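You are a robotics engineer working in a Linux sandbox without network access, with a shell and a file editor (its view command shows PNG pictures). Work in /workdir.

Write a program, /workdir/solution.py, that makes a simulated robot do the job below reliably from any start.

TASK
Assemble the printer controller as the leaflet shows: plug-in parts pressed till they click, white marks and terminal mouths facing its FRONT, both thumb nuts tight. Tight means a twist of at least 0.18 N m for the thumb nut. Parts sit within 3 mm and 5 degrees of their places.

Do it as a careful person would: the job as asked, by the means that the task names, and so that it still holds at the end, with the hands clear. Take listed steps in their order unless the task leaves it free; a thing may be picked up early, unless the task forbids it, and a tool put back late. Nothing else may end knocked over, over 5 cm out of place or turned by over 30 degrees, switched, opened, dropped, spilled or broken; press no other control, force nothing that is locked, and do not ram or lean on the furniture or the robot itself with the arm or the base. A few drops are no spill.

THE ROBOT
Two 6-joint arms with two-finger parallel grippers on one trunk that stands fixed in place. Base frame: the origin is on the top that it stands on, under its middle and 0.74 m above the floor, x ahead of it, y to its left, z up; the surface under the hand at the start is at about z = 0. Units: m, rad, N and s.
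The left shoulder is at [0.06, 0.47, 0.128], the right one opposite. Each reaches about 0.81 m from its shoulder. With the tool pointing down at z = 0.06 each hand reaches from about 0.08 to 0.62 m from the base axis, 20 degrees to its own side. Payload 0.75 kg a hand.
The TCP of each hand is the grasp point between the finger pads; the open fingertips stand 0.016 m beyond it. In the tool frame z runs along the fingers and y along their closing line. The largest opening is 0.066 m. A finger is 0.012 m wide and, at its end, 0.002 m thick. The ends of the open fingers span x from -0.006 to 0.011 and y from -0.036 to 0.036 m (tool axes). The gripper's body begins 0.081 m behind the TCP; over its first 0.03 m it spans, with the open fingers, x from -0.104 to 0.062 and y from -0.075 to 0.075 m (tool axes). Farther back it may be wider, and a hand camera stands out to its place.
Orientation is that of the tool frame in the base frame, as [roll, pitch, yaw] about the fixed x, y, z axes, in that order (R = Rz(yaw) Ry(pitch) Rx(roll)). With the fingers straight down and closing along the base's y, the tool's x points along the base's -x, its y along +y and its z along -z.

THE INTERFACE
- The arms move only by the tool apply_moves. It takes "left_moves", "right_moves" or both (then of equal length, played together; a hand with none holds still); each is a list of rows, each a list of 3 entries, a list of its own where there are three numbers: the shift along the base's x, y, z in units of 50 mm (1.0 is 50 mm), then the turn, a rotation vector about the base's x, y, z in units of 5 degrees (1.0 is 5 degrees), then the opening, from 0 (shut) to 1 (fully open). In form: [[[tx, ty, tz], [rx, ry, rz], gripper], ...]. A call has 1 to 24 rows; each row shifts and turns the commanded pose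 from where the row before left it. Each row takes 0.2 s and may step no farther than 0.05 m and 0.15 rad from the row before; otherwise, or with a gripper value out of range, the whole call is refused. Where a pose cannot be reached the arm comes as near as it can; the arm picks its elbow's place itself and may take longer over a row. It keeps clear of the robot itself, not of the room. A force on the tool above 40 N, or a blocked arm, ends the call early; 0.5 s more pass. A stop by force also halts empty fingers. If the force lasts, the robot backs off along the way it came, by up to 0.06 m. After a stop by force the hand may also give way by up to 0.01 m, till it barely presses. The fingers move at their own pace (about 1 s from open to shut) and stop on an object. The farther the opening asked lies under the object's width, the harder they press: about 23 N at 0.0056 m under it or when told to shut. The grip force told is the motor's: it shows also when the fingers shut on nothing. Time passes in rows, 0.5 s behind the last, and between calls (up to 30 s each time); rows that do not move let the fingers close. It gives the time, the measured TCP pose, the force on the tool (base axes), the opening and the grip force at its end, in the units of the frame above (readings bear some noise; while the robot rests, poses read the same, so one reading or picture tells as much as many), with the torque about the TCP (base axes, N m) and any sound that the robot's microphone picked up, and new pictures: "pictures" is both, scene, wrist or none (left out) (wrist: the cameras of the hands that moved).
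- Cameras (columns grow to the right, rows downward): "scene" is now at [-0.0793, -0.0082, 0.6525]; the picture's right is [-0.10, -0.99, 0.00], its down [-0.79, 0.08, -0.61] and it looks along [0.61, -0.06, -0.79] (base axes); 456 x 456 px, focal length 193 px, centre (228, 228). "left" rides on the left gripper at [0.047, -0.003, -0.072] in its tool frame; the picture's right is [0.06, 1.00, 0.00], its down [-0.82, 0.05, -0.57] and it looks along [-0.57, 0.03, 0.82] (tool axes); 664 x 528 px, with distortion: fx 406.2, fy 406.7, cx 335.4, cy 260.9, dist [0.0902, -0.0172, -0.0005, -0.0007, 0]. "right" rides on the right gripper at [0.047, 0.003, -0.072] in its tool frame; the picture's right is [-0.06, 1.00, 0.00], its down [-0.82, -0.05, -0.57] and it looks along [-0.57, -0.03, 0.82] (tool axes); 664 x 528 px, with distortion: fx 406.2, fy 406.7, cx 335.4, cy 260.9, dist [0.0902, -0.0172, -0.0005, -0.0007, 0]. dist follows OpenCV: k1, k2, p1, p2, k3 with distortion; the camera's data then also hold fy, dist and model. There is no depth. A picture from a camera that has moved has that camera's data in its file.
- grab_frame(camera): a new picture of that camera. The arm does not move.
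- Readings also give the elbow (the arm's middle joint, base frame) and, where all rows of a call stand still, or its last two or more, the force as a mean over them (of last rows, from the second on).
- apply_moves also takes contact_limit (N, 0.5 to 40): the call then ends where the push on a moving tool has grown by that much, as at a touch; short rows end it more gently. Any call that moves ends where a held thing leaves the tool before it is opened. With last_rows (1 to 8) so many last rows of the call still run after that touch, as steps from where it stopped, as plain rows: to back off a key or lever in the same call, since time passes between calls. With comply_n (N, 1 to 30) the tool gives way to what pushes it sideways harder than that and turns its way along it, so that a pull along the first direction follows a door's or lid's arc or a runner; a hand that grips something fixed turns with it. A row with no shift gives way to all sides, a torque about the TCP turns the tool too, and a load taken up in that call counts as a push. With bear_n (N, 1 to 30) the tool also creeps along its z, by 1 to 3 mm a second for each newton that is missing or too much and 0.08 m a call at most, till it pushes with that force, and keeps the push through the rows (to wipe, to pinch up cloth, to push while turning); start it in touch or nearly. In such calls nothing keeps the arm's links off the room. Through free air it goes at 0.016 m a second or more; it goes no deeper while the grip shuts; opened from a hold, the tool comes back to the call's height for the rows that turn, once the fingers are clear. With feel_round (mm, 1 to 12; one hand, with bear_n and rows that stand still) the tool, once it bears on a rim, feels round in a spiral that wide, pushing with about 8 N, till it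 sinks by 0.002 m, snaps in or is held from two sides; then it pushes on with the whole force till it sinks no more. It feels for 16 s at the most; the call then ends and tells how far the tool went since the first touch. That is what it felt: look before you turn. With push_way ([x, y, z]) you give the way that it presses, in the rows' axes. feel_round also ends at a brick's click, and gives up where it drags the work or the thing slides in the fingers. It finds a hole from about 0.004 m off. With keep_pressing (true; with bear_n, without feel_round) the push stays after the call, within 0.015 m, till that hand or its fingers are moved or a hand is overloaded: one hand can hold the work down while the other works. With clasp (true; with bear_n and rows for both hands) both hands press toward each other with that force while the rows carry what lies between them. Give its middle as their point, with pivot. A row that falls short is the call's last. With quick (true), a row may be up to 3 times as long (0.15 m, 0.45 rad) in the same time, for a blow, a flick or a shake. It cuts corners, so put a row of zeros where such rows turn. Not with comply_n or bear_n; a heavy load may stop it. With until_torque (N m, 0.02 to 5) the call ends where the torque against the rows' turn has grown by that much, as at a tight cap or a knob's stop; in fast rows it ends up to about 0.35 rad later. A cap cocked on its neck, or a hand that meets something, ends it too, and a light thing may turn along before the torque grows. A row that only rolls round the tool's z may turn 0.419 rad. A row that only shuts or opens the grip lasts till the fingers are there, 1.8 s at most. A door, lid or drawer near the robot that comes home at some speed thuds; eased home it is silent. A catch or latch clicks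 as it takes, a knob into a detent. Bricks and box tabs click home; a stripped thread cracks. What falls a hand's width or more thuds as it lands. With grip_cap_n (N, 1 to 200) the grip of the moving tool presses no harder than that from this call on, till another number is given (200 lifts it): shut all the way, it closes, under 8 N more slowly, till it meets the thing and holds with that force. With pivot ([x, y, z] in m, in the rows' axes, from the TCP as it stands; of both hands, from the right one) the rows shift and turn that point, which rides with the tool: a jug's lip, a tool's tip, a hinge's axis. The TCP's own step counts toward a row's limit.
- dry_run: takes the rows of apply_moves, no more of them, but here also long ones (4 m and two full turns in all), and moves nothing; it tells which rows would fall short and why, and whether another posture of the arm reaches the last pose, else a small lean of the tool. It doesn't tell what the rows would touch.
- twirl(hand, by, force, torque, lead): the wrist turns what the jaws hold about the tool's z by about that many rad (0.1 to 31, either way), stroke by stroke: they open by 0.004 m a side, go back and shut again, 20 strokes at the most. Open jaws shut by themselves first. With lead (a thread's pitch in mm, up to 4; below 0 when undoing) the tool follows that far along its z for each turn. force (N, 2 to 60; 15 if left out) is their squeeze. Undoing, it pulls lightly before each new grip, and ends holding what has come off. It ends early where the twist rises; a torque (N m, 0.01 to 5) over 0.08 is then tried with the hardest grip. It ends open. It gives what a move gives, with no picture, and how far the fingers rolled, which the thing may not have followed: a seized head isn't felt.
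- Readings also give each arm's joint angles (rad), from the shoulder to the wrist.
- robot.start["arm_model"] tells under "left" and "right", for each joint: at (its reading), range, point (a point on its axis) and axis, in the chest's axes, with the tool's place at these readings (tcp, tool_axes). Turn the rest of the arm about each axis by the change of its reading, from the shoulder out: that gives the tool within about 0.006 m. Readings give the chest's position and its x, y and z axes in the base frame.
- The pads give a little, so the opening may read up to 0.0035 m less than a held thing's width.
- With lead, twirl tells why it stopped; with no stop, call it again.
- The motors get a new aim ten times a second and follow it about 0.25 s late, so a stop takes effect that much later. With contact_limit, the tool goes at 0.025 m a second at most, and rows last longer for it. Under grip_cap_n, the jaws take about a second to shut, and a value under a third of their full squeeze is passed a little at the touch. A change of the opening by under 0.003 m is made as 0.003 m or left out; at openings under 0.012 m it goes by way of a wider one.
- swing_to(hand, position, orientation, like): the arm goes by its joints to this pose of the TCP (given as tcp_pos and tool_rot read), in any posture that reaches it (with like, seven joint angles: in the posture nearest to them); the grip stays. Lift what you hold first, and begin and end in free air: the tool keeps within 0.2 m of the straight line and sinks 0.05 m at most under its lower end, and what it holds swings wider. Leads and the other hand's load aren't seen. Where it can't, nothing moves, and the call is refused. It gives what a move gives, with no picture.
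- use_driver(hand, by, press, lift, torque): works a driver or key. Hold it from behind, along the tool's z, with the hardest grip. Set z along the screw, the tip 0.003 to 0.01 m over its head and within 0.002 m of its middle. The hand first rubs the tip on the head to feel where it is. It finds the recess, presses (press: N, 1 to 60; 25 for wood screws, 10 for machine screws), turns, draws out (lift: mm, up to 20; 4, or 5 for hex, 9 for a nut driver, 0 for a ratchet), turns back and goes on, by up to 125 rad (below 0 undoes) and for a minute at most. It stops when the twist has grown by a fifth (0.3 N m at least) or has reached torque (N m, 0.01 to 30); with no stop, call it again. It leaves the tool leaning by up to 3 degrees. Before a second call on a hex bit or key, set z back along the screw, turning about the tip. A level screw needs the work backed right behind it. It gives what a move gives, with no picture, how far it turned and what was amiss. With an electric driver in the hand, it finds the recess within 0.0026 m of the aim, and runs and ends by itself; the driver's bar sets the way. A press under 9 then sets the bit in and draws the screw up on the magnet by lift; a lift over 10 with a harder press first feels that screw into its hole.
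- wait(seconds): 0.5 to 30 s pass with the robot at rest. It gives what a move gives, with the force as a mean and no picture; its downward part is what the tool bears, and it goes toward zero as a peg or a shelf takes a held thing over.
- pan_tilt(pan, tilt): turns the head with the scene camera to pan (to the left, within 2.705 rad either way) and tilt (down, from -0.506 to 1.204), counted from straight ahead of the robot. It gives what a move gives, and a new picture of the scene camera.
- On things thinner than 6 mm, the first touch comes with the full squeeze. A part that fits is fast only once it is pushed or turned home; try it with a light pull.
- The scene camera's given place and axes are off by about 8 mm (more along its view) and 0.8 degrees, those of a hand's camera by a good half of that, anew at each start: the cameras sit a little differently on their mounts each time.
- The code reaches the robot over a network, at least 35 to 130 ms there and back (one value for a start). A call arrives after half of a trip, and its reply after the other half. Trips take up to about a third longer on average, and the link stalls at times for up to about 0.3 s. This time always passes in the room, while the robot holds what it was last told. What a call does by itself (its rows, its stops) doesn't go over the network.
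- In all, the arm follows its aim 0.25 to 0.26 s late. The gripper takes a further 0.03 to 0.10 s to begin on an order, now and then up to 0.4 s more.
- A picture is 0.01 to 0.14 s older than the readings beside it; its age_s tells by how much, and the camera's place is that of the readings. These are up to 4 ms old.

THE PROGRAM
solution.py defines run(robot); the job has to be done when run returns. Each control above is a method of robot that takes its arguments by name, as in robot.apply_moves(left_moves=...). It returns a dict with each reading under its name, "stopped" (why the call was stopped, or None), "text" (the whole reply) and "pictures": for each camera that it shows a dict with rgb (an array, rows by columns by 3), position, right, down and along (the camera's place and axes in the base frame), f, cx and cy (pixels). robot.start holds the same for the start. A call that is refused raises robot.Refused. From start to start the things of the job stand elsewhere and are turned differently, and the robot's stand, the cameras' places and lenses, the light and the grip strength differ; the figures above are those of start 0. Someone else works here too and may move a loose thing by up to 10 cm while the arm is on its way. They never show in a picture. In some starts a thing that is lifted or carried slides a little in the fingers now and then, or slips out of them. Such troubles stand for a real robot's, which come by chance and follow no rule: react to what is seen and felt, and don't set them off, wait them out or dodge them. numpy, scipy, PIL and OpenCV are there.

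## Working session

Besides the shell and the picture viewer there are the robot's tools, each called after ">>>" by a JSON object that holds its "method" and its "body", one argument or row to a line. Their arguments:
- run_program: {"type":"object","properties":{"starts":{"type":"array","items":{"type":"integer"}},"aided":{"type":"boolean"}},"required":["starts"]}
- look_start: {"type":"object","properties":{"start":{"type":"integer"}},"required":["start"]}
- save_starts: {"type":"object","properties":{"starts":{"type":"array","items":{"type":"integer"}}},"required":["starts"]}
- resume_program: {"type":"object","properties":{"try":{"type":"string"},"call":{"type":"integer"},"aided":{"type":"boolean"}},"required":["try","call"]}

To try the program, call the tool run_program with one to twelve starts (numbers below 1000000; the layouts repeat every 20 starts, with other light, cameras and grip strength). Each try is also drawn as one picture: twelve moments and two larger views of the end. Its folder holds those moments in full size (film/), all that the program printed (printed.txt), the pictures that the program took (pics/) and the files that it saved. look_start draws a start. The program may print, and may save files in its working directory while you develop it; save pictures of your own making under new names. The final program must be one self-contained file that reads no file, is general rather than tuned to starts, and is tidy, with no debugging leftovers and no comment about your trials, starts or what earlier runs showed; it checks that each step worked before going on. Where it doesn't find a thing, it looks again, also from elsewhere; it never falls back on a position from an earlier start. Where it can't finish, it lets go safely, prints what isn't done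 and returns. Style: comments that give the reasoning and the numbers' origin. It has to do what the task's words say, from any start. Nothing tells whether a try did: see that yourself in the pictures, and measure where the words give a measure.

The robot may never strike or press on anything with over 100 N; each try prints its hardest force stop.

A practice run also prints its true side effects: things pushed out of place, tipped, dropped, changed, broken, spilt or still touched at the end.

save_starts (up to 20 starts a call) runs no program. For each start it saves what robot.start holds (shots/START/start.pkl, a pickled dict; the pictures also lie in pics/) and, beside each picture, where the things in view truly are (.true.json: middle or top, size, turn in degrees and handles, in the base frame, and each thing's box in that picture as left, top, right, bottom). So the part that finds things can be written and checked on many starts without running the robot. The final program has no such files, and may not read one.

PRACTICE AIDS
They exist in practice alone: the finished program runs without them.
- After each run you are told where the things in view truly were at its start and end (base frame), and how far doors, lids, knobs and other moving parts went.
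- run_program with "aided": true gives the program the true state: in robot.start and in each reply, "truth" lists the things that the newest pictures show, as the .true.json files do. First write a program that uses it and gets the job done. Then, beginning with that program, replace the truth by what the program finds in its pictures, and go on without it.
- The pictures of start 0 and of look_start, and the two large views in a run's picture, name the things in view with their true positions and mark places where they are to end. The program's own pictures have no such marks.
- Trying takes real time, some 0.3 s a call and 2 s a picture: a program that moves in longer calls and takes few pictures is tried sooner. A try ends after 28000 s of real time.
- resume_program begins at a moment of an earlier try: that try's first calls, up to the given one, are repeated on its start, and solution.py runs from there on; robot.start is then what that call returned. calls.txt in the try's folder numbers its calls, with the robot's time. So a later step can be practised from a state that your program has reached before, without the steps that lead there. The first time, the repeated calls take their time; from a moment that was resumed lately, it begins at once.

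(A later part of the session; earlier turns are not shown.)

```bash
cd /workdir; wc -l src/*.py; cat src/m_job.py
```

```text
   129 src/a_math.py
   127 src/b_solid.py
    86 src/c_models.py
   228 src/d_view.py
    69 src/e_overview.py
   133 src/f_calibration.py
    84 src/g_room.py
   225 src/h_arm.py
   311 src/i_parts.py
   154 src/j_grasps.py
   230 src/k_bench.py
   442 src/m_job.py
  2218 total


# -------------------------------------------------------------------- job

class Seat:
    """A part's place: x, y and z in mm from the middle of the board's top.

    entry is how far above that the part first meets the socket's rim or the stud's end.
    """

    def __init__(self, kind, x, y, z, entry):
        self.kind, self.on_board, self.entry = kind, pose(p=np.array([x, y, z]) * MM), entry * MM


BOARD_ON_CHASSIS = pose(p=.016 * Z)
# In the leaflet's order. The red fuse goes before the blue one, which would be in the leaning hand's way.
SEATS = ([Seat(MAIN_BOARD, 0, 0, 0, 52)] + [Seat(DRIVER, *socket, 1.5, 5.5) for socket in DRIVER_SOCKETS]
         + [Seat(RED_FUSE, *RED_SOCKET, 1.5, 6), Seat(BLUE_FUSE, *BLUE_SOCKET, 1.5, 6), Seat(MODULE, *MODULE_SOCKET, 1.5, 5.5)]
         + [Seat(TERMINAL, *socket, .8, 6.7) for socket in TERMINAL_SOCKETS]
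         + [Seat(PILLAR, *stud, 0, 50) for stud in STUDS] + [Seat(FAN_BRIDGE, 0, 40, 34, 16)]
         + [Seat(NUT, *stud, 38, 12) for stud in STUDS])
LARGE = {MAIN_BOARD: "board", FAN_BRIDGE: "bridge"}
CATCH = 3 * MM      # a plug sinks freely into its socket till it is this far from home
PITCH = 1 * MM      # of the M6 studs
TWIST = .25         # N m; 0.18 are asked for, and the reading is good to about 0.05
STROKE = 2.8        # rad to either side, of the last joint's 3.05


class Job(Bench):
    """The assembly, seat by seat. Each move begins with a fresh look, so any of them can simply be done again."""

    def __init__(self, robot):
        super().__init__(robot)
        self.done = []
        self.move = None        # the move whose part is in the fingers
        self.focus = None       # the kind and the place last worked on: where to look after a mishap
        # Of the seat now being filled:
        self.presses = 0        # full presses on its plug
        self.tight = False      # whether its nut has borne the full twist
        self.handled = []       # places where its parts were put down or gave trouble, and what that counts
        self.standing = None    # a part just seen standing in it

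    # ---- seeing

    def place_of(self, seat):
        """Sockets are where the board has come to lie; the studs belong to the chassis."""
        board = self.mounted[0][1] if seat.kind in PLUGS else BOARD_ON_CHASSIS
        return self.places["chassis"] @ board @ seat.on_board

    def sight_seat(self, seat, shots):
        """The seat's pose as these pictures have it, which takes in the small errors of the arm that took them.

        The board has some play in the chassis, so only the one that bears the seat is fitted.
        """
        chassis, whole = self.places["chassis"], self.solid_of("chassis")
        leeway = (.005, .005, .001, .003, .003, .03)
        fit = Fit(whole, shots, chassis, (12, 8, 5, 3), leeway)
        trace("chassis", T=fit.T, T0=chassis, agreed=fit.agreed, count=fit.count)  #dev
        if fit.count < 150:     # hidden by what the hand holds
            return self.place_of(seat)
        if fit.agreed < .35:
            raise Trouble("the chassis is not where it was")
        things = [CHASSIS] + [moved(kind.pieces, T) for kind, T in self.mounted]
        solid = Solid(things.pop(int(seat.kind in PLUGS)), 1.2, sum(things, []))
        fine = Fit(solid, shots, fit.T, (4, 3, 2), (.001, .001, .0004, .002, .002, .005))
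        trace("chassis", T=fine.T, T0=fit.T, agreed=fine.agreed, count=fine.count)  #dev
        self.places["chassis"] = flat(*fit.T[:2, 3], KIT_TOP, yaw_of(fit.T))
        return (fine.T if fine.count > 100 and fine.agreed > .5 else fit.T) @ inv(self.places["chassis"]) @ self.place_of(seat)

    def choose(self, kind):
        """A loose part of this kind, freshly seen from near by; best the one last handled."""
        if kind in LARGE:
            return Part(kind, self.find_again(LARGE[kind], self.places[LARGE[kind]][:3, 3]))
        searches = self.searches(kind)
        for _ in range(60):
            known = [part for part in self.parts if part.kind is kind]
            if known:
                part = max(known, key=lambda part: part.agreed + part.worth / 2 - part.tilt / 4 + self.urgency(part))
                part = part if part is self.standing else self.inspect(part.middle, kind)
                if part:
                    return part
            elif next(searches, False) is False:
                break
        raise Hopeless(f"no {kind.name} is to be found")

    def urgency(self, part):
        """A part that lies on the board goes first, then one that was just put down; one that gave trouble goes last."""
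        on_board = (abs(app(inv(self.places["chassis"]), part.middle)[:2]) < [.1, .066]).all()
        return 4 * on_board + sum(worth for point, worth in self.handled if norm(point - part.middle) < .02)

    def see_held(self, thorough=False):
        """Update the part's pose in the fingers; returns the picture without the part's pixels.

        Between the pads it can only have slid, or turned about the closing line. The
        hand's own aim is trusted for as long as the picture bears it out.
        """
        move = self.move
        arm, solid, shot = move.arm, move.kind.solid, move.arm.look()
        if arm.width < move.width - 4 * MM:
            raise Trouble(f"the {move.kind.name} has slipped")
        view = copy.copy(shot)
        view.T = arm.mount
        fit = near = Fit(solid, [view], move.held, (8, 5, 3, 2), (.0007, .0005, .0007, .015, .04, .015), TIP)
        if thorough or near.agreed < move.agreed - .1:
            slides = grid([-.004, 0, .004], [0], [-.005, 0, .005], [0], np.arange(-30, 31, 15) * DEG, [0])
            starts = [nudge(move.held, slide, TIP) for slide in slides]
            best = max((Fit(solid, [view], T, (14, 10, 6, 4), (.003, .0005, .003, .015, .15, .015), TIP) for T in starts),
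                       key=lambda fit: fit.merit)
            best = Fit(solid, [view], best.T, (4, 3, 2), (.001, .0005, .001, .015, .05, .015), TIP)
            fit = best if best.agreed > near.agreed + .08 and best.agreed * best.count > near.agreed * near.count else near
        trace("held", T=fit.T, T0=move.held, agreed=fit.agreed, count=fit.count, width=arm.width, near=near.agreed)  #dev
        if fit.agreed < .3:
            raise Trouble(f"it is unclear how the {move.kind.name} sits in the fingers")
        change = gap_between(fit.T, move.held, TIP)
        if thorough or norm(change[:3]) > .4 * MM or norm(change[3:]) > 2 * DEG:
            move.held, move.agreed = fit.T, fit.agreed
        shot.hide(move.kind.pieces, inv(arm.mount) @ fit.T)
        arm.load = app(move.held, move.kind.skin)
        return shot

    # ---- taking and putting

    def backed_off(self, move, tool, by):
        """The tool pose drawn back along the fingers till their ends are this far short of the part."""
        points = app(move.held, move.kind.skin)
        return tool @ pose(p=(points[norm(points[:, :2]) < .025, 2].min() - TIP[2] - by) * Z)

    def grip(self, part, move):
        """Go to the part, look once more, since it may have been moved meanwhile, and close on it."""
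        arm, kind = move.arm, move.kind
        self.make_way_for(arm)
        arm.opening = move.width + 2 * move.gap
        arm.travel(self.room(), arm.joints_for(self.backed_off(move, move.start @ move.grasp, .02)))
        fit = Fit(kind.solid, [arm.look()], move.start, (6, 4, 3, 2), (.0007, .02))
        trace("before", T=fit.T, T0=move.start, agreed=fit.agreed, count=fit.count)  #dev
        if fit.agreed < .35:
            raise Trouble(f"the {kind.name} is not where it was")
        tool = fit.T @ move.grasp
        near = self.backed_off(move, tool, .004)
        arm.slide_to(near, .006)
        arm.settle(near, up=3 * MM)
        for T in blend(near, tool, [.6, 1]):
            arm.slide_to(T, .004)
        arm.settle(tool, side=1.2 * MM, tries=5)
        miss = gap_between(inv(arm.tool) @ fit.T, move.held, TIP)
        arm.set_opening(0)
        trace("gripped", width=arm.width, due=move.width, slip=miss)  #dev
        # The pads give, so the opening reads about 1 mm under the part's width.
        if abs(arm.width + MM - move.width) > 2.5 * MM or norm(miss[:3]) > 5 * MM:
            self.let_go(move, move.gap)
            raise Trouble(f"the fingers missed the {kind.name}")
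        move.held = nudge(move.held, miss * [1, 0, 1, 0, 1, 0], TIP)
        arm.load, self.move = app(move.held, kind.skin), move
        self.parts = [other for other in self.parts if other is not part]
        self.absent = LARGE.get(kind)

    def let_go(self, move, gap):
        arm = move.arm
        arm.push(0)
        arm.set_opening(max(move.width, arm.width) + 2 * gap)
        arm.load, self.move = np.zeros((0, 3)), None
        arm.slide_to(self.backed_off(move, arm.tool, .006), .005)

    def best_end(self, ends, extra=0):
        """Of these poses of the part, the one that suits the hand best as it now holds it; None if none will do."""
        move = self.move
        tools = ends @ inv(move.held)
        cost = (hand_cost(self.room(), tools, np.full(len(ends), move.width + 2 * RELEASE_GAP)) + reach_cost(move.arm, tools)
                + extra - .3 * (norm(gap_between(ends, move.end, move.end[:3, 3])[:, 3:]) < .1))
        return cost.argmin() if np.isfinite(cost.min()) else None

    def somewhere(self):
        """Where to put the held part down if it can't go where it was meant to."""
        move = self.move
        if move.kind in LARGE:
            return move.start
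        rests = [(release, 1 - tipping + tilt) for rest, tipping in move.kind.rests for release, tilt in move.kind.releases(rest, tipping)]
        rests.append((move.kind.on_floor((move.arm.tool @ move.held)[:3, :3]), 3))
        rests.append((move.kind.on_floor(DOWN @ move.held[:3, :3]), 4))
        places = [flat(*spot, yaw) for spot in self.spots() for yaw in np.arange(12) * 30 * DEG]
        ends = np.array([place @ rest for place in places for rest, _ in rests])
        k = self.best_end(ends, np.tile([cost for _, cost in rests], len(places)))
        return move.start if k is None else ends[k]

    def set_down(self, end, watching=True):
        move = self.move
        arm = move.arm
        arm.travel(self.room(), arm.joints_for(shifted(end, .025 * Z) @ inv(move.held)))
        if watching:
            self.see_held()
            if self.best_end(end[None]) is None:
                raise Trouble(f"the {move.kind.name} has turned in the fingers")
        tool = end @ inv(move.held)
        arm.slide_to(shifted(tool, .006 * Z), .005)
        arm.settle(shifted(tool, .005 * Z), side=2 * MM, up=2 * MM)
        arm.slide_to(shifted(tool, -MM * Z), .002)
        arm.settle(shifted(tool, -.5 * MM * Z), side=2 * MM, tries=3)
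        self.let_go(move, GAPS[0])
        self.leave(move.kind, end)
        self.handled.append((app(end, move.kind.middle), 2))
        arm.withdraw(self.room())

    def leave(self, kind, T):
        """Note that a part now lies loose about here."""
        self.focus = kind, app(T, kind.middle)
        if kind in LARGE:
            self.places[LARGE[kind]], self.absent = T, None
        else:
            self.parts.append(Part(kind, T))

    # ---- seating

    def line_up(self, seat):
        """Bring the part just over its seat, looking at both on the way down; returns the part's pose when seated."""
        move, place = self.move, self.place_of(seat)
        arm, turn = move.arm, None
        # The first look is from above the studs' ends, in case the chassis has been moved.
        for height in (max(.056 - seat.on_board[2, 3], seat.entry + .012), seat.entry + .004, seat.entry + .004):
            held, k = move.held, self.best_end(place @ move.kind.turns)
            if k is None:
                raise Trouble(f"the {move.kind.name} cannot be seated as it is held")
            first, turn, move.end = turn is None, move.kind.turns[k], place @ move.kind.turns[k]
            tools = shifted(move.end, np.linspace(height, seat.entry + .004, 8)[:, None] * Z) @ inv(held)
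            tool = tools[usable(arm.joints_for(tools), -.1).argmax()]
            if norm(tool[:3, 3] - arm.tool[:3, 3]) > .005 or first:
                arm.travel(self.room(), arm.joints_for(tool))
            if not first:
                arm.settle(tool, held[:3, 3], up=1.5 * MM)
            seen = self.sight_seat(seat, [self.see_held()])
            shift, place = norm(seen[:3, 3] - place[:3, 3]), seen
            if not first and move.held is held and shift < 2 * MM:
                break
        return place @ turn

    def height_over(self, end, what):
        move = self.move
        trace("state", what=what, T=inv(pose(self.places["chassis"][:3, :3], end[:3, 3])) @ move.arm.tool @ move.held @ inv(end) @ pose(self.places["chassis"][:3, :3], end[:3, 3]), text=move.arm.reply["text"], stopped=move.arm.reply["stopped"])  #dev
        return (move.arm.tool @ move.held)[2, 3] - end[2, 3]

    def press(self):
        """Press a plug till it snaps home; at most 25 N are needed, and the robot stops at 40 N."""
        arm = self.move.arm
        self.presses += 1
        for _ in range(2):
            if not arm.snaps:
                arm.bear(28, rows=12)
                self.height_over(self.move.end, "pressed")  #dev
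        arm.bear(2)
        self.height_over(self.move.end, "eased")  #dev

    def enter(self, seat):
        """Lower the part into its socket or onto its stud; whether it went in."""
        move = self.move
        arm, end = move.arm, self.line_up(seat)
        move.end, tool = end, shifted(end, (seat.entry + .002) * Z) @ inv(move.held)
        lower_end = app(inv(end @ inv(move.held)), app(end, move.kind.middle) * [1, 1, 0] + end[2, 3] * Z)
        arm.settle(tool, lower_end, side=.4 * MM, tries=10)
        self.height_over(end, "hover")
        arm.slide_to(shifted(tool, -.006 * Z), .002)
        self.height_over(end, "lowered")
        if seat.kind is NUT:
            arm.slide_to(shifted(tool, -.009 * Z), .002)
            arm.push(2)
            return self.height_over(end, "borne") < seat.entry - 3 * MM
        # On the rim it would stay at the entry, but for the hand's give of about 0.1 mm a newton.
        inside = seat.entry - (1.7 * MM if seat.kind in PLUGS else 3.5 * MM)
        for options in ({"rows": 6}, {"feel_round": 2.5}):
            if self.height_over(end, "at") > inside - MM:
                arm.bear(5, **options)
            if self.height_over(end, "borne") < inside or arm.snaps:
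                return True
        return False

    def insert(self, seat):
        move = self.move
        arm, kind = move.arm, move.kind
        for _ in range(3):
            if self.enter(seat):
                lean = angle(arm.tool[:3, 2], -Z)
                if kind not in PLUGS or lean > PRESSING_LEAN + 3 * DEG:
                    break
                self.press()
                if arm.snaps or self.height_over(move.end, "after") < CATCH + MM:
                    break
            arm.withdraw(self.room())
            self.see_held(True)
        else:
            raise Trouble(f"the {kind.name} does not go in")
        if kind is NUT:
            self.screw_down()
        elif kind not in PLUGS:
            # The board has still to pass the chassis's rim, 2.5 mm above its seat.
            over = shifted(move.end, 4.5 * MM * Z) @ inv(move.held)
            arm.slide_to(over, .004)
            arm.settle(over, move.held[:3, 3], side=.5 * MM, tries=4)
            self.height_over(move.end, "over")  #dev
            arm.bear(4, rows=6)
            self.height_over(move.end, "down")

    def screw_down(self):
        """Turn the nut, stroke by stroke, till it bears the twist.

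        The last joint alone does it, nearly a turn a stroke: the robot's own twirl lets the soft arm wander off the nut.
        """
        move = self.move
        arm, left = move.arm, self.height_over(move.end, "on the stud") / PITCH * 2 * np.pi
        for _ in range(12):
            arm.push(2)
            # A fast stroke would overshoot, so the last two turns are slow ones.
            before, by = arm.q[5], STROKE - arm.q[5]
            if by > .3 and arm.roll(by, .3 if left - by > 4 * np.pi else .12, until_torque=TWIST):
                # A nut that is tight hardly moves when the twist is put on again.
                before = arm.q[5]
                self.tight = bool(arm.roll(.2, .03, until_torque=TWIST)) and arm.q[5] - before < .12
                trace("tight", tight=self.tight, left=left, more=arm.q[5] - before, torque=np.array(arm.reply[arm.side + "_ft_torque"]))  #dev
                if self.tight:
                    return
            left -= arm.q[5] - before
            arm.push(0)
            arm.set_opening(move.width + .01)
            for turn in (-STROKE - arm.q[5], 0):
                # The fingers' ends stay 7 mm above the bridge, level with the knob's lower part.
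                level = turn_onto(arm.tool[:3, 2], -Z) @ arm.tool[:3, :3]
                arm.settle(pose(level, move.end[:3, 3] + (TIP[2] + .007) * Z), side=1.2 * MM, up=2 * MM, tries=4)
                if turn:
                    arm.roll(turn)
            arm.set_opening(0)
            self.height_over(move.end, "regripped")  #dev
            if abs(arm.width + MM - move.width) > 2.5 * MM:
                self.let_go(move, .005)
                raise Trouble("the fingers missed the thumb nut")

    def check(self, seat, snapped):
        """Whether the part that was just let go sits in its seat. If not, it is noted as a loose one."""
        kind, nominal = seat.kind, self.place_of(seat)
        shots = self.close_shots(app(nominal, kind.middle), 2, .2 if kind in LARGE else .14)
        clear = [copy.copy(shot) for shot in shots]
        for shot in clear:
            shot.hide(kind.pieces, inv(shot.T) @ nominal, 5)
        place = self.sight_seat(seat, clear)
        lifts = (0, CATCH, seat.entry) if kind in PLUGS else (0, .004, seat.entry)
        fit = max((Fit(kind.solid, shots, shifted(place, lift * Z), (8, 5, 3, 2), (.002, .05)) for lift in lifts), key=lambda fit: fit.merit)
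        off = app(inv(place), app(fit.T, kind.middle)) - kind.middle
        trace("result", T=inv(place) @ fit.T, agreed=fit.agreed, off=off)  #dev
        level = fit.agreed > .4 and norm(off[:2]) < 2.5 * MM and kind.apart(fit.T, place) < 5 * DEG
        if kind in PLUGS:
            seated = snapped or level and off[2] < MM and self.presses > 2
        else:
            seated = level and off[2] < 2 * MM and (kind is not NUT or self.tight)
        if seated:
            self.mounted.append((kind, inv(self.places["chassis"]) @ (
                self.place_of(seat) @ inv(place) @ flat(*fit.T[:2, 3], place[2, 3], yaw_of(fit.T)) if kind in LARGE else self.place_of(seat))))
            if kind in LARGE:
                del self.places[LARGE[kind]]
            self.absent = None
            return True
        self.leave(kind, fit.T if fit.agreed > .4 else shifted(place, seat.entry * Z))
        if fit.agreed <= .4:
            raise Trouble(f"the {kind.name} is not in its seat")
        self.standing = self.parts[-1] if kind not in LARGE else None
        return False

    def stands_in(self, part, seat):
        place = self.place_of(seat)
        off = app(inv(place), part.middle) - part.kind.middle
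        return norm(off[:2]) < 3.5 * MM and off[2] < seat.entry - .5 * MM and part.kind.apart(part.T, place) < 20 * DEG

    def advance(self, seat, doubt):
        """Make one move toward filling this seat; whether it is filled then."""
        kind = seat.kind
        part, self.standing = self.choose(kind), None
        self.focus, started = (kind, part.middle), kind in PLUGS + [NUT] and self.stands_in(part, seat)
        move = plan_move(list(self.arms.values()), self.room([part, LARGE.get(kind)]), part, self.place_of(seat),
                         [] if started else self.spots(), doubt)
        if move is None:
            raise Trouble(f"there is no way to take the {kind.name}")
        trace("move", name=kind.name, cost=move.cost, side=move.arm.side, start=move.start, end=move.end, grasp=move.grasp, final=move.final, gap=move.gap, width=move.width, tilt=part.tilt)  #dev
        arm = move.arm
        self.grip(part, move)
        arm.snaps = 0
        if started:
            self.screw_down() if kind is NUT else self.press()
        else:
            arm.slide_to(shifted(arm.tool, .02 * Z), .005)
            arm.withdraw(self.room())
            self.see_held(True)
            if not move.final:
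                self.set_down(move.end)
                return False
            self.insert(seat)
        self.let_go(move, RELEASE_GAP)
        self.focus = kind, app(move.end, kind.middle)
        room = Room([(kind.pieces, shifted(move.end, CATCH * Z))], self.room())
        arm.withdraw(room)
        return self.check(seat, arm.snaps > 0)

    def recover(self):
        """After a mishap: get clear, empty the hand, and look again at all that may have changed."""
        move = self.move
        if move and move.arm.width < 2 * MM:
            move.arm.load, self.move = np.zeros((0, 3)), None
            self.leave(move.kind, flat(*(move.arm.tool @ move.held)[:2, 3], move.start[2, 3], yaw_of(move.arm.tool @ move.held)))
        for arm in self.arms.values():
            arm.withdraw(self.room())
        self.find_again("chassis", self.places["chassis"][:3, 3])
        if self.move:
            self.make_way_for(move.arm)
            try:
                self.see_held(True)
            except Trouble:
                pass    # it is put down as it was last seen
            self.set_down(self.somewhere(), False)
        elif self.focus and self.focus[0] not in LARGE:
            self.handled.append((self.focus[1], -.5))
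            self.look_round(self.focus[1])

    def fill(self, seat):
        self.presses, self.tight, self.handled, self.standing = 0, False, [], None
        troubles, troubled = 0, False
        for _ in range(14):
            try:
                if troubled:
                    self.recover()
                    troubled = False
                if self.advance(seat, .5 * troubles):
                    return self.done.append(seat)
            except (Trouble, self.robot.Refused) as trouble:
                print(f"{seat.kind.name}: {trouble}")
                trace("trouble", text=str(trouble))  #dev
                troubles, troubled = troubles + 1, True
        raise Hopeless(f"the {seat.kind.name} could not be seated")

    def prepare(self):
        self.look_over()
        shots = self.calibrate()
        self.survey(*self.USUAL, shots=[shot for shot in shots if shot.arm is self.right])

    def finish(self):
        """Leave the hands empty and clear."""
        for arm in self.arms.values():
            arm.withdraw(self.room())
            self.park(arm)
```

```bash
cd /workdir; cat src/h_arm.py; cat src/g_room.py
```

```text
# ------------------------------------------------------------------- arms

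class Trouble(Exception):
    """A step did not work; it may be tried again."""


class Hopeless(Exception):
    """A step did not work in any of the ways tried."""


def read_pose(reply, side):
    return pose(Rotation.from_euler("xyz", reply[side + "_tool_rot"]).as_matrix(), reply[side + "_tcp_pos"])


def read_joints(reply, side):
    """The joint angles that fit both the angles read (to 0.5 mrad) and the pose read (0.07 mm, 0.8 mrad)."""
    mirror = [-1, 1, 1, -1, 1, -1] if side == "left" else 1
    q, T = np.delete(reply[side + "_joint angles"], 2) * mirror, read_pose(reply, side)
    trust = np.repeat([.5 / .07, .5 / .8], 3)
    J, now = jacobian(side, q) * trust[:, None], fk(side, q)
    return q + np.linalg.solve(J.T @ J + np.eye(6), J.T @ (gap_between(T, now, now[:3, 3]) * trust))


def usable(q, spare=0.):
    return ((q > Q_LOW + spare) & (q < Q_HIGH - spare)).all(-1)


class Arm(Kinematics):
    """One arm, moved joint by joint.

    Each joint is a spring with friction: it stays where it is until its command
    leads it by more than its band. So the commands run one band ahead of the
    wanted path, and slack tracks how far each command now leads its joint.
    """
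    OPEN = .066
    STIFFNESS = .6      # N for each mm that the command lies below the hand
    LOW = .05           # a travelling hand stays above any small part, seen or not

    def __init__(self, robot, side):
        super().__init__(side, inv(read_pose(robot.start, side)) @ given_pose(robot.start["pictures"][side]))
        self.robot, self.slack = robot, np.zeros(6)
        self.opening, self.load, self.snaps = self.OPEN, np.zeros((0, 3)), 0
        self.note(robot.start)
        # A hand that hangs straight down but for its sag was told to.
        self.aimed = DOWN if norm(rotvec(read_pose(robot.start, side)[:3, :3] @ DOWN.T)) < 2 * DEG else None

    def note(self, reply):
        self.reply, self.q = reply, read_joints(reply, self.side)
        self.width = reply[self.side + "_grip_width"]
        self.snaps += any(line.startswith("heard") and ("snap" in line or "click" in line) for line in reply["text"].splitlines())
        return reply

    @property
    def tool(self):
        return self.tool_at(self.q)

    def skin(self):
        """Points on the hand and on what it holds, in the tool frame."""
        return np.vstack([hand_skin(max(self.width, self.opening)), self.load])

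    def reach_out(self, q):
        return norm((fk(self.side, q)[..., :3, 3] - SHOULDER[self.side])[..., :2])

    def against_sag(self, q):
        """The command under which the arm, free of friction, hangs at these angles."""
        return q - np.multiply.outer(self.reach_out(q), [0, .04, 0, 0, 0, 0]) - [0, 0, .009, 0, 0, 0]

    def send(self, aims, rest=0, **options):
        """Command these joint angles, one a row; rest rows stand still after them. Returns why it stopped, if it did.

        Rows are steps from the robot's last command. Its orientation is known
        exactly, as the sum of all rows: a roll about any other axis would wobble.
        """
        orders = self.against_sag(np.vstack([self.q + self.slack, aims]))
        T = fk(self.side, orders[0])
        if self.aimed is not None:
            orders += ik(self.side, pose(self.aimed, T[:3, 3] + HAND * (self.aimed[:, 2] - T[:3, 2]))) - orders[0]
        poses = [fk(self.side, orders[0])]
        for T in fk(self.side, orders[1:]):
            gap = gap_between(T, poses[-1], poses[-1][:3, 3])
            only_roll = norm(gap[:3]) < 1e-6 and angle(T[:3, 2], poses[-1][:3, 2]) < 1e-6
            parts = int(max(norm(gap[:3]) / .048, norm(gap[3:]) / (.4 if only_roll else .145))) + 1
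            poses += list(blend(poses[-1], T, np.arange(1, parts + 1) / parts))
        poses += poses[-1:] * rest
        rows = [[((B[:3, 3] - A[:3, 3]) / .05).tolist(), (rotvec(B[:3, :3] @ A[:3, :3].T) / (5 * DEG)).tolist(),
                 float(self.opening / self.OPEN)] for A, B in zip(poses, poses[1:])]
        for call in np.array_split(np.arange(len(rows)), (len(rows) - 1) // 24 + 1):
            reply = self.note(self.robot.apply_moves(**{self.side + "_moves": [rows[k] for k in call]}, **options))
            trace("send", side=self.side, aim=aims[-1], q=self.q, reply=reply["text"], stopped=reply["stopped"])  #dev
            if reply["stopped"] or "out of reach" in reply["text"]:
                # The robot now commands the pose that it has got to.
                self.aimed, self.slack = None, self.q - self.against_sag(self.q)
                return reply["stopped"] or "out of reach"
        self.aimed, self.slack = poses[-1][:3, :3], aims[-1] - self.q
        return None

    @property
    def band(self):
        """As measured with slow ramps; the shoulder's grows with the load on it."""
        return np.array([1.8, 20 * self.reach_out(self.q), 4.5, 1.2, 1.5, 2.5]) * .9e-3

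    def follow(self, path, rest=1):
        """Go along a path of joint angles through free air."""
        aims, lead, before, last = [], self.slack, self.q, self.q
        for q in path:
            # Full lead is given to a joint that is to move by more than its jitter.
            moving = ramp(abs(q - last), .0004, .0016)
            lead = lead + moving * (np.sign(q - last) * self.band - lead)
            last = np.where(moving > 0, q, last)
            aims.append(q + lead)
        stop = self.send(aims, rest)
        if stop:
            raise Trouble(f"the {self.side} arm was stopped: {stop}")
        # A joint that has just slid lies at the edge of its band, whatever was reckoned.
        slid = abs(self.q - before)
        self.slack += (lead - self.slack) * (.5 * ramp(slid, .001, .003) + .3 * ramp(slid, .01, .05))
        self.slack = np.clip(self.slack, -self.band, self.band)

    def line_to(self, T, pace=.012):
        """Joint angles along the straight way to a tool pose, pace m to a row and slowing at the end."""
        gap = gap_between(T, self.tool, self.tool[:3, 3])
        rows = int(max(norm(gap[:3]) / pace, norm(gap[3:]) / (8 * pace)) * 1.3) + 1
        return self.joints_for(blend(self.tool, T, np.sin(np.arange(1, rows + 1) / rows * np.pi / 2)))

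    def slide_to(self, T, pace=.012, rest=1):
        self.follow(self.line_to(T, pace), rest)

    def settle(self, T, point=.012 * Z, side=.8 * MM, up=1.2 * MM, tries=8):
        """Correct the joints until a point of the tool is where T has it, within so much sideways and up or down."""
        trust = .003 / np.array([.1 * MM, .1 * MM, .4 * MM, .005, .005, .005])
        for left in range(tries, -1, -1):
            gap = gap_between(T, self.tool, app(self.tool, point))
            trace("settle", miss=gap, t=self.reply["clock"])  #dev
            if not left or (norm(gap[:2]) < side and abs(gap[2]) < up and norm(gap[3:]) < DEG):
                return gap[:3]
            J = jacobian(self.side, self.q + self.errors[:6], point) * trust[:, None]
            self.follow([self.q + .6 * np.linalg.solve(J.T @ J + np.eye(6), J.T @ (gap * trust))])

    def bear(self, force, rows=5, **options):
        """Press straight down with this force; the robot does the moving."""
        self.send([self.q + self.slack] * rows, bear_n=force, push_way=[0, 0, -1], **options)
        self.slack = self.lead_down(force)

    def lead_down(self, force):
        """By how much the commands lead the joints when the hand presses down with this force."""
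        down = self.joints_for(shifted(self.tool, -MM * Z)) - self.q
        return np.clip(down / .0005, -1, 1) * self.band + down * force / self.STIFFNESS

    def push(self, force):
        """Press down lightly, or with no force cease to; unlike with bear, the command stays known."""
        self.send([self.q + (force > 0) * self.lead_down(force)], 1)

    def roll(self, by, pace=.35, **options):
        """Turn the last joint alone, pace rad to a row; whether that was stopped."""
        turns = np.linspace(0, by, int(abs(by) / pace) + 2)[1:]
        return self.send(self.q + self.slack + turns[:, None] * np.eye(6)[5], 1, **options)

    def withdraw(self, room):
        """Rise till the hand, were it open, and its load have room all round."""
        tools = shifted(self.tool, np.arange(0, .12, .008)[:, None] * Z)
        tools = tools[:1 + np.cumprod(usable(self.joints_for(tools[1:]), -.25)).sum()]
        points = app(tools, np.vstack([hand_skin(self.OPEN), self.skin()]))
        enough = room.clear(points, 8, 10) & (points[..., 2].min(1) > self.LOW)
        if not enough[0] and len(tools) > 1:
            self.slide_to(tools[enough.argmax() or -1], .008)

    def set_opening(self, opening, **options):
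        self.opening = min(opening, self.OPEN)
        self.send([self.q + self.slack], **options)

    def look(self):
        self.send([self.q + self.slack], pictures="wrist")
        return Shot(self, self.reply["pictures"][self.side], self.q, self.width)

    def route(self, room, goal, margin):
        """A clear path to these joint angles: the straight one, else arched over things, else bent at random."""
        skin, rng = self.skin(), np.random.default_rng(0)
        ends = self.tool_at(np.array([self.q, goal]))
        low, high = (pick([self.q, goal, limit], 0) for pick, limit in ((np.min, Q_LOW), (np.max, Q_HIGH)))
        arch = np.array([0, -1, 0, 0, 1, 0])
        detours = [size * arch for size in (0, .08, .16, .25, .4)] + [
            size * (rng.normal(size=6) * [.6, .5, .7, .3, .5, 1] + .5 * arch) for size in np.linspace(.2, 1, 150)]

        def path(detour, count):
            t = np.linspace(0, 1, count + 1)[1:, None]
            t = np.clip(t - np.sin(2 * np.pi * t) / (4 * np.pi), 0, 1)      # gentle start and stop
            across = np.clip((t - .5) * (1 + .4 * detour.any()) + .5, 0, 1)
            return np.clip(self.q + across * (goal - self.q) + np.minimum(1, 2.5 * np.sin(np.pi * t)) * detour, low, high)

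        for detour in detours:
            way = np.vstack([ends[:1], self.tool_at(path(detour, 24))])
            turn = norm(rotvec(way[1:, :3, :3] @ inv(way[:-1])[:, :3, :3])).sum()
            rows = int(max(norm(np.diff(way[:, :3, 3], axis=0)).sum() / .03, turn / .11)) + 3
            tools = self.tool_at(path(detour, 3 * rows))
            # Close to either end the hand may be as near to things as it is there.
            points, away = app(tools, skin), norm(tools[:, None, :3, 3] - ends[:, :3, 3])
            floor = np.minimum(self.LOW, (app(ends, skin)[..., 2].min(1) + away / 2 - .002).min(1))
            allowed = np.clip(2 ** np.floor(np.log2(away.min(1) / MM / 2 + 1)), 1, margin).astype(int)
            if (points[..., 2].min(1) > floor).all() and all(
                    room.clear(points[allowed == m], m, m - .7).all() for m in np.unique(allowed)[::-1].tolist()):
                return path(detour, rows)
        return self.route(room, goal, margin // 2) if margin > 4 else None

    def travel(self, room, goal, margin=16):
        path = self.route(room, goal, margin)
        if path is None:
            raise Trouble(f"no clear way for the {self.side} arm")
        self.follow(path)

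    def viewpoints(self, room, targets, distance, margin=16, seed=0):
        """Reachable, clear joint angles that show each target beyond the fingertips, and their cameras."""
        rng, n = np.random.default_rng(seed), len(targets)
        R = (about(Z, rng.uniform(-np.pi, np.pi, n)) @ about(X, rng.uniform(-20, 20, n) * DEG)
             @ about(Y, rng.uniform(-15, 35, n) * DEG) @ DOWN)
        ahead = app(self.mount, distance * unit(np.array([0, -.25, 1])))
        q = self.joints_for(pose(R, targets - R @ ahead))
        q = q[usable(q, .05)]
        points = app(self.tool_at(q), hand_skin(self.OPEN)[::3])
        q = q[room.clear(points, margin, 1.5 * margin) & (points[..., 2].min(1) > self.LOW)]
        return q, self.camera_at(q)

    def effort(self, q):
        return abs((q - self.q) * [1.5, 1.5, 1, .7, .7, .5]).max(-1)


# -------------------------------------------------------------- obstacles

def skin(pieces, step):
    """Points (m) about step mm apart along the pieces' edges and over their faces."""
    points = []
    for lo, hi, _, _ in pieces:
        for share in np.linspace(0, 1, int(norm(hi - lo).max() / step) + 2):
            ring = lo + share * (hi - lo)
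            rings = [ring]
            if share in (0, 1):
                middle = ring.mean(0)
                rings = [middle + s * (ring - middle)
                         for s in np.linspace(1, 0, int(np.ptp(ring, axis=0)[:2].min() / 2 / step) + 1, endpoint=False)]
            for ring in rings:
                for a, b in zip(ring, np.roll(ring, -1, 0)):
                    points.append(np.linspace(a, b, int(norm(b - a) / step) + 1, endpoint=False))
    return np.vstack(points) * MM


FINGER_SKIN = np.vstack([
    skin([loft(finger_section(0, 0), finger_section(16, 0), DARK)], 3),
    skin([loft(finger_section(-30, 0), finger_section(-3, 0), DARK)], 6),
    skin([loft(outline(-30, 28, 5, 30, -62), outline(-19, 27, 4, 28, -33), DARK)], 9)])
# The slide, the camera, the block opposite it and the wrist.
PALM_SKIN = skin([block(-3.5, 0, 63, 150, -95, -62, DARK), block(45, 0, 34, 30, -92, -68, DARK),
                  block(-76, 0, 82, 52, -135, -88, DARK), rod(0, 0, 84, -235, -95, DARK, sides=8)], 18)


def hand_skin(width):
    finger = FINGER_SKIN + [0, width / 2, 0]
    return np.vstack([finger, finger * [1, -1, 1], PALM_SKIN])


# The head's pole, with the room that the robot insists on round it, and the arms' feet and first links.
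ROBOT = [rod(0, 0, 120, 0, 700, DARK)] + [
    piece for y in (-470, 470) for piece in (rod(60, y, 245, 0, 25, DARK), rod(60, y, 150, 0, 190, DARK))]


class Room:
    """A map of how high things stand, in cells of 1 mm, to keep the hands clear of them."""
    CORNER, SHAPE = np.array([-.2, -.7]), (1050, 1400)
    MARGINS = (1, 2, 4, 8, 16, 32)      # mm

    def __init__(self, things, base=None):
        self.heights = np.zeros(self.SHAPE, np.float32) if base is None else base.heights.copy()
        self.grown = {}
        for pieces, T in things:
            for lo, hi, _, _ in pieces:
                lo, hi = app(T, lo * MM), app(T, hi * MM)
                # A long slanting piece is drawn in slices, lest all of it count as high as its top.
                slices = np.linspace(0, 1, int(norm((hi - lo).mean(0)[:2]) / .004) + 2)
                for a, b in zip(slices, slices[1:]):
                    self.draw(np.vstack([lo + a * (hi - lo), lo + b * (hi - lo)]))

    def draw(self, corners):
        cells = (corners[:, :2] - self.CORNER) / MM
        first = np.maximum(cells.min(0).astype(int), 0)
        last = np.maximum(cells.max(0).astype(int) + 2, 0)
        patch = self.heights[first[0]:last[0], first[1]:last[1]]
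        if patch.size:
            mask = np.zeros(patch.shape, np.uint8)
            cv2.fillConvexPoly(mask, cv2.convexHull(np.int32(np.round(cells - first)[:, ::-1])), 1)
            np.maximum(patch, mask * np.float32(corners[:, 2].max()), out=patch)

    def height(self, points, margin=0):
        """The highest top within margin mm of each point."""
        if margin not in self.grown:
            shape = cv2.MORPH_ELLIPSE if margin < 10 else cv2.MORPH_RECT
            self.grown[margin] = cv2.dilate(self.heights, cv2.getStructuringElement(shape, (2 * margin + 1,) * 2))
        cells = np.clip((points[..., :2] - self.CORNER) / MM + .5, 0, np.array(self.SHAPE) - 1).astype(int)
        return self.grown[margin][cells[..., 0], cells[..., 1]]

    def clear(self, points, margin, above=None):
        """Whether all points of each set keep margin mm beside things and above mm over them."""
        return (points[..., 2] - self.height(points, margin)).min(-1) >= (margin if above is None else above) * MM

    def in_sight(self, eyes, points):
        """Whether nothing stands between each eye and each point, the last 15 mm left out."""
        way = unit(eyes[:, None] - points)
        steps = np.array([.015, .022, .03, .04, .05, .065, .08, .1])[:, None]
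        line = points[:, None] + way[:, :, None] * steps
        return (line[..., 2] > self.height(line)).all(-1)
```

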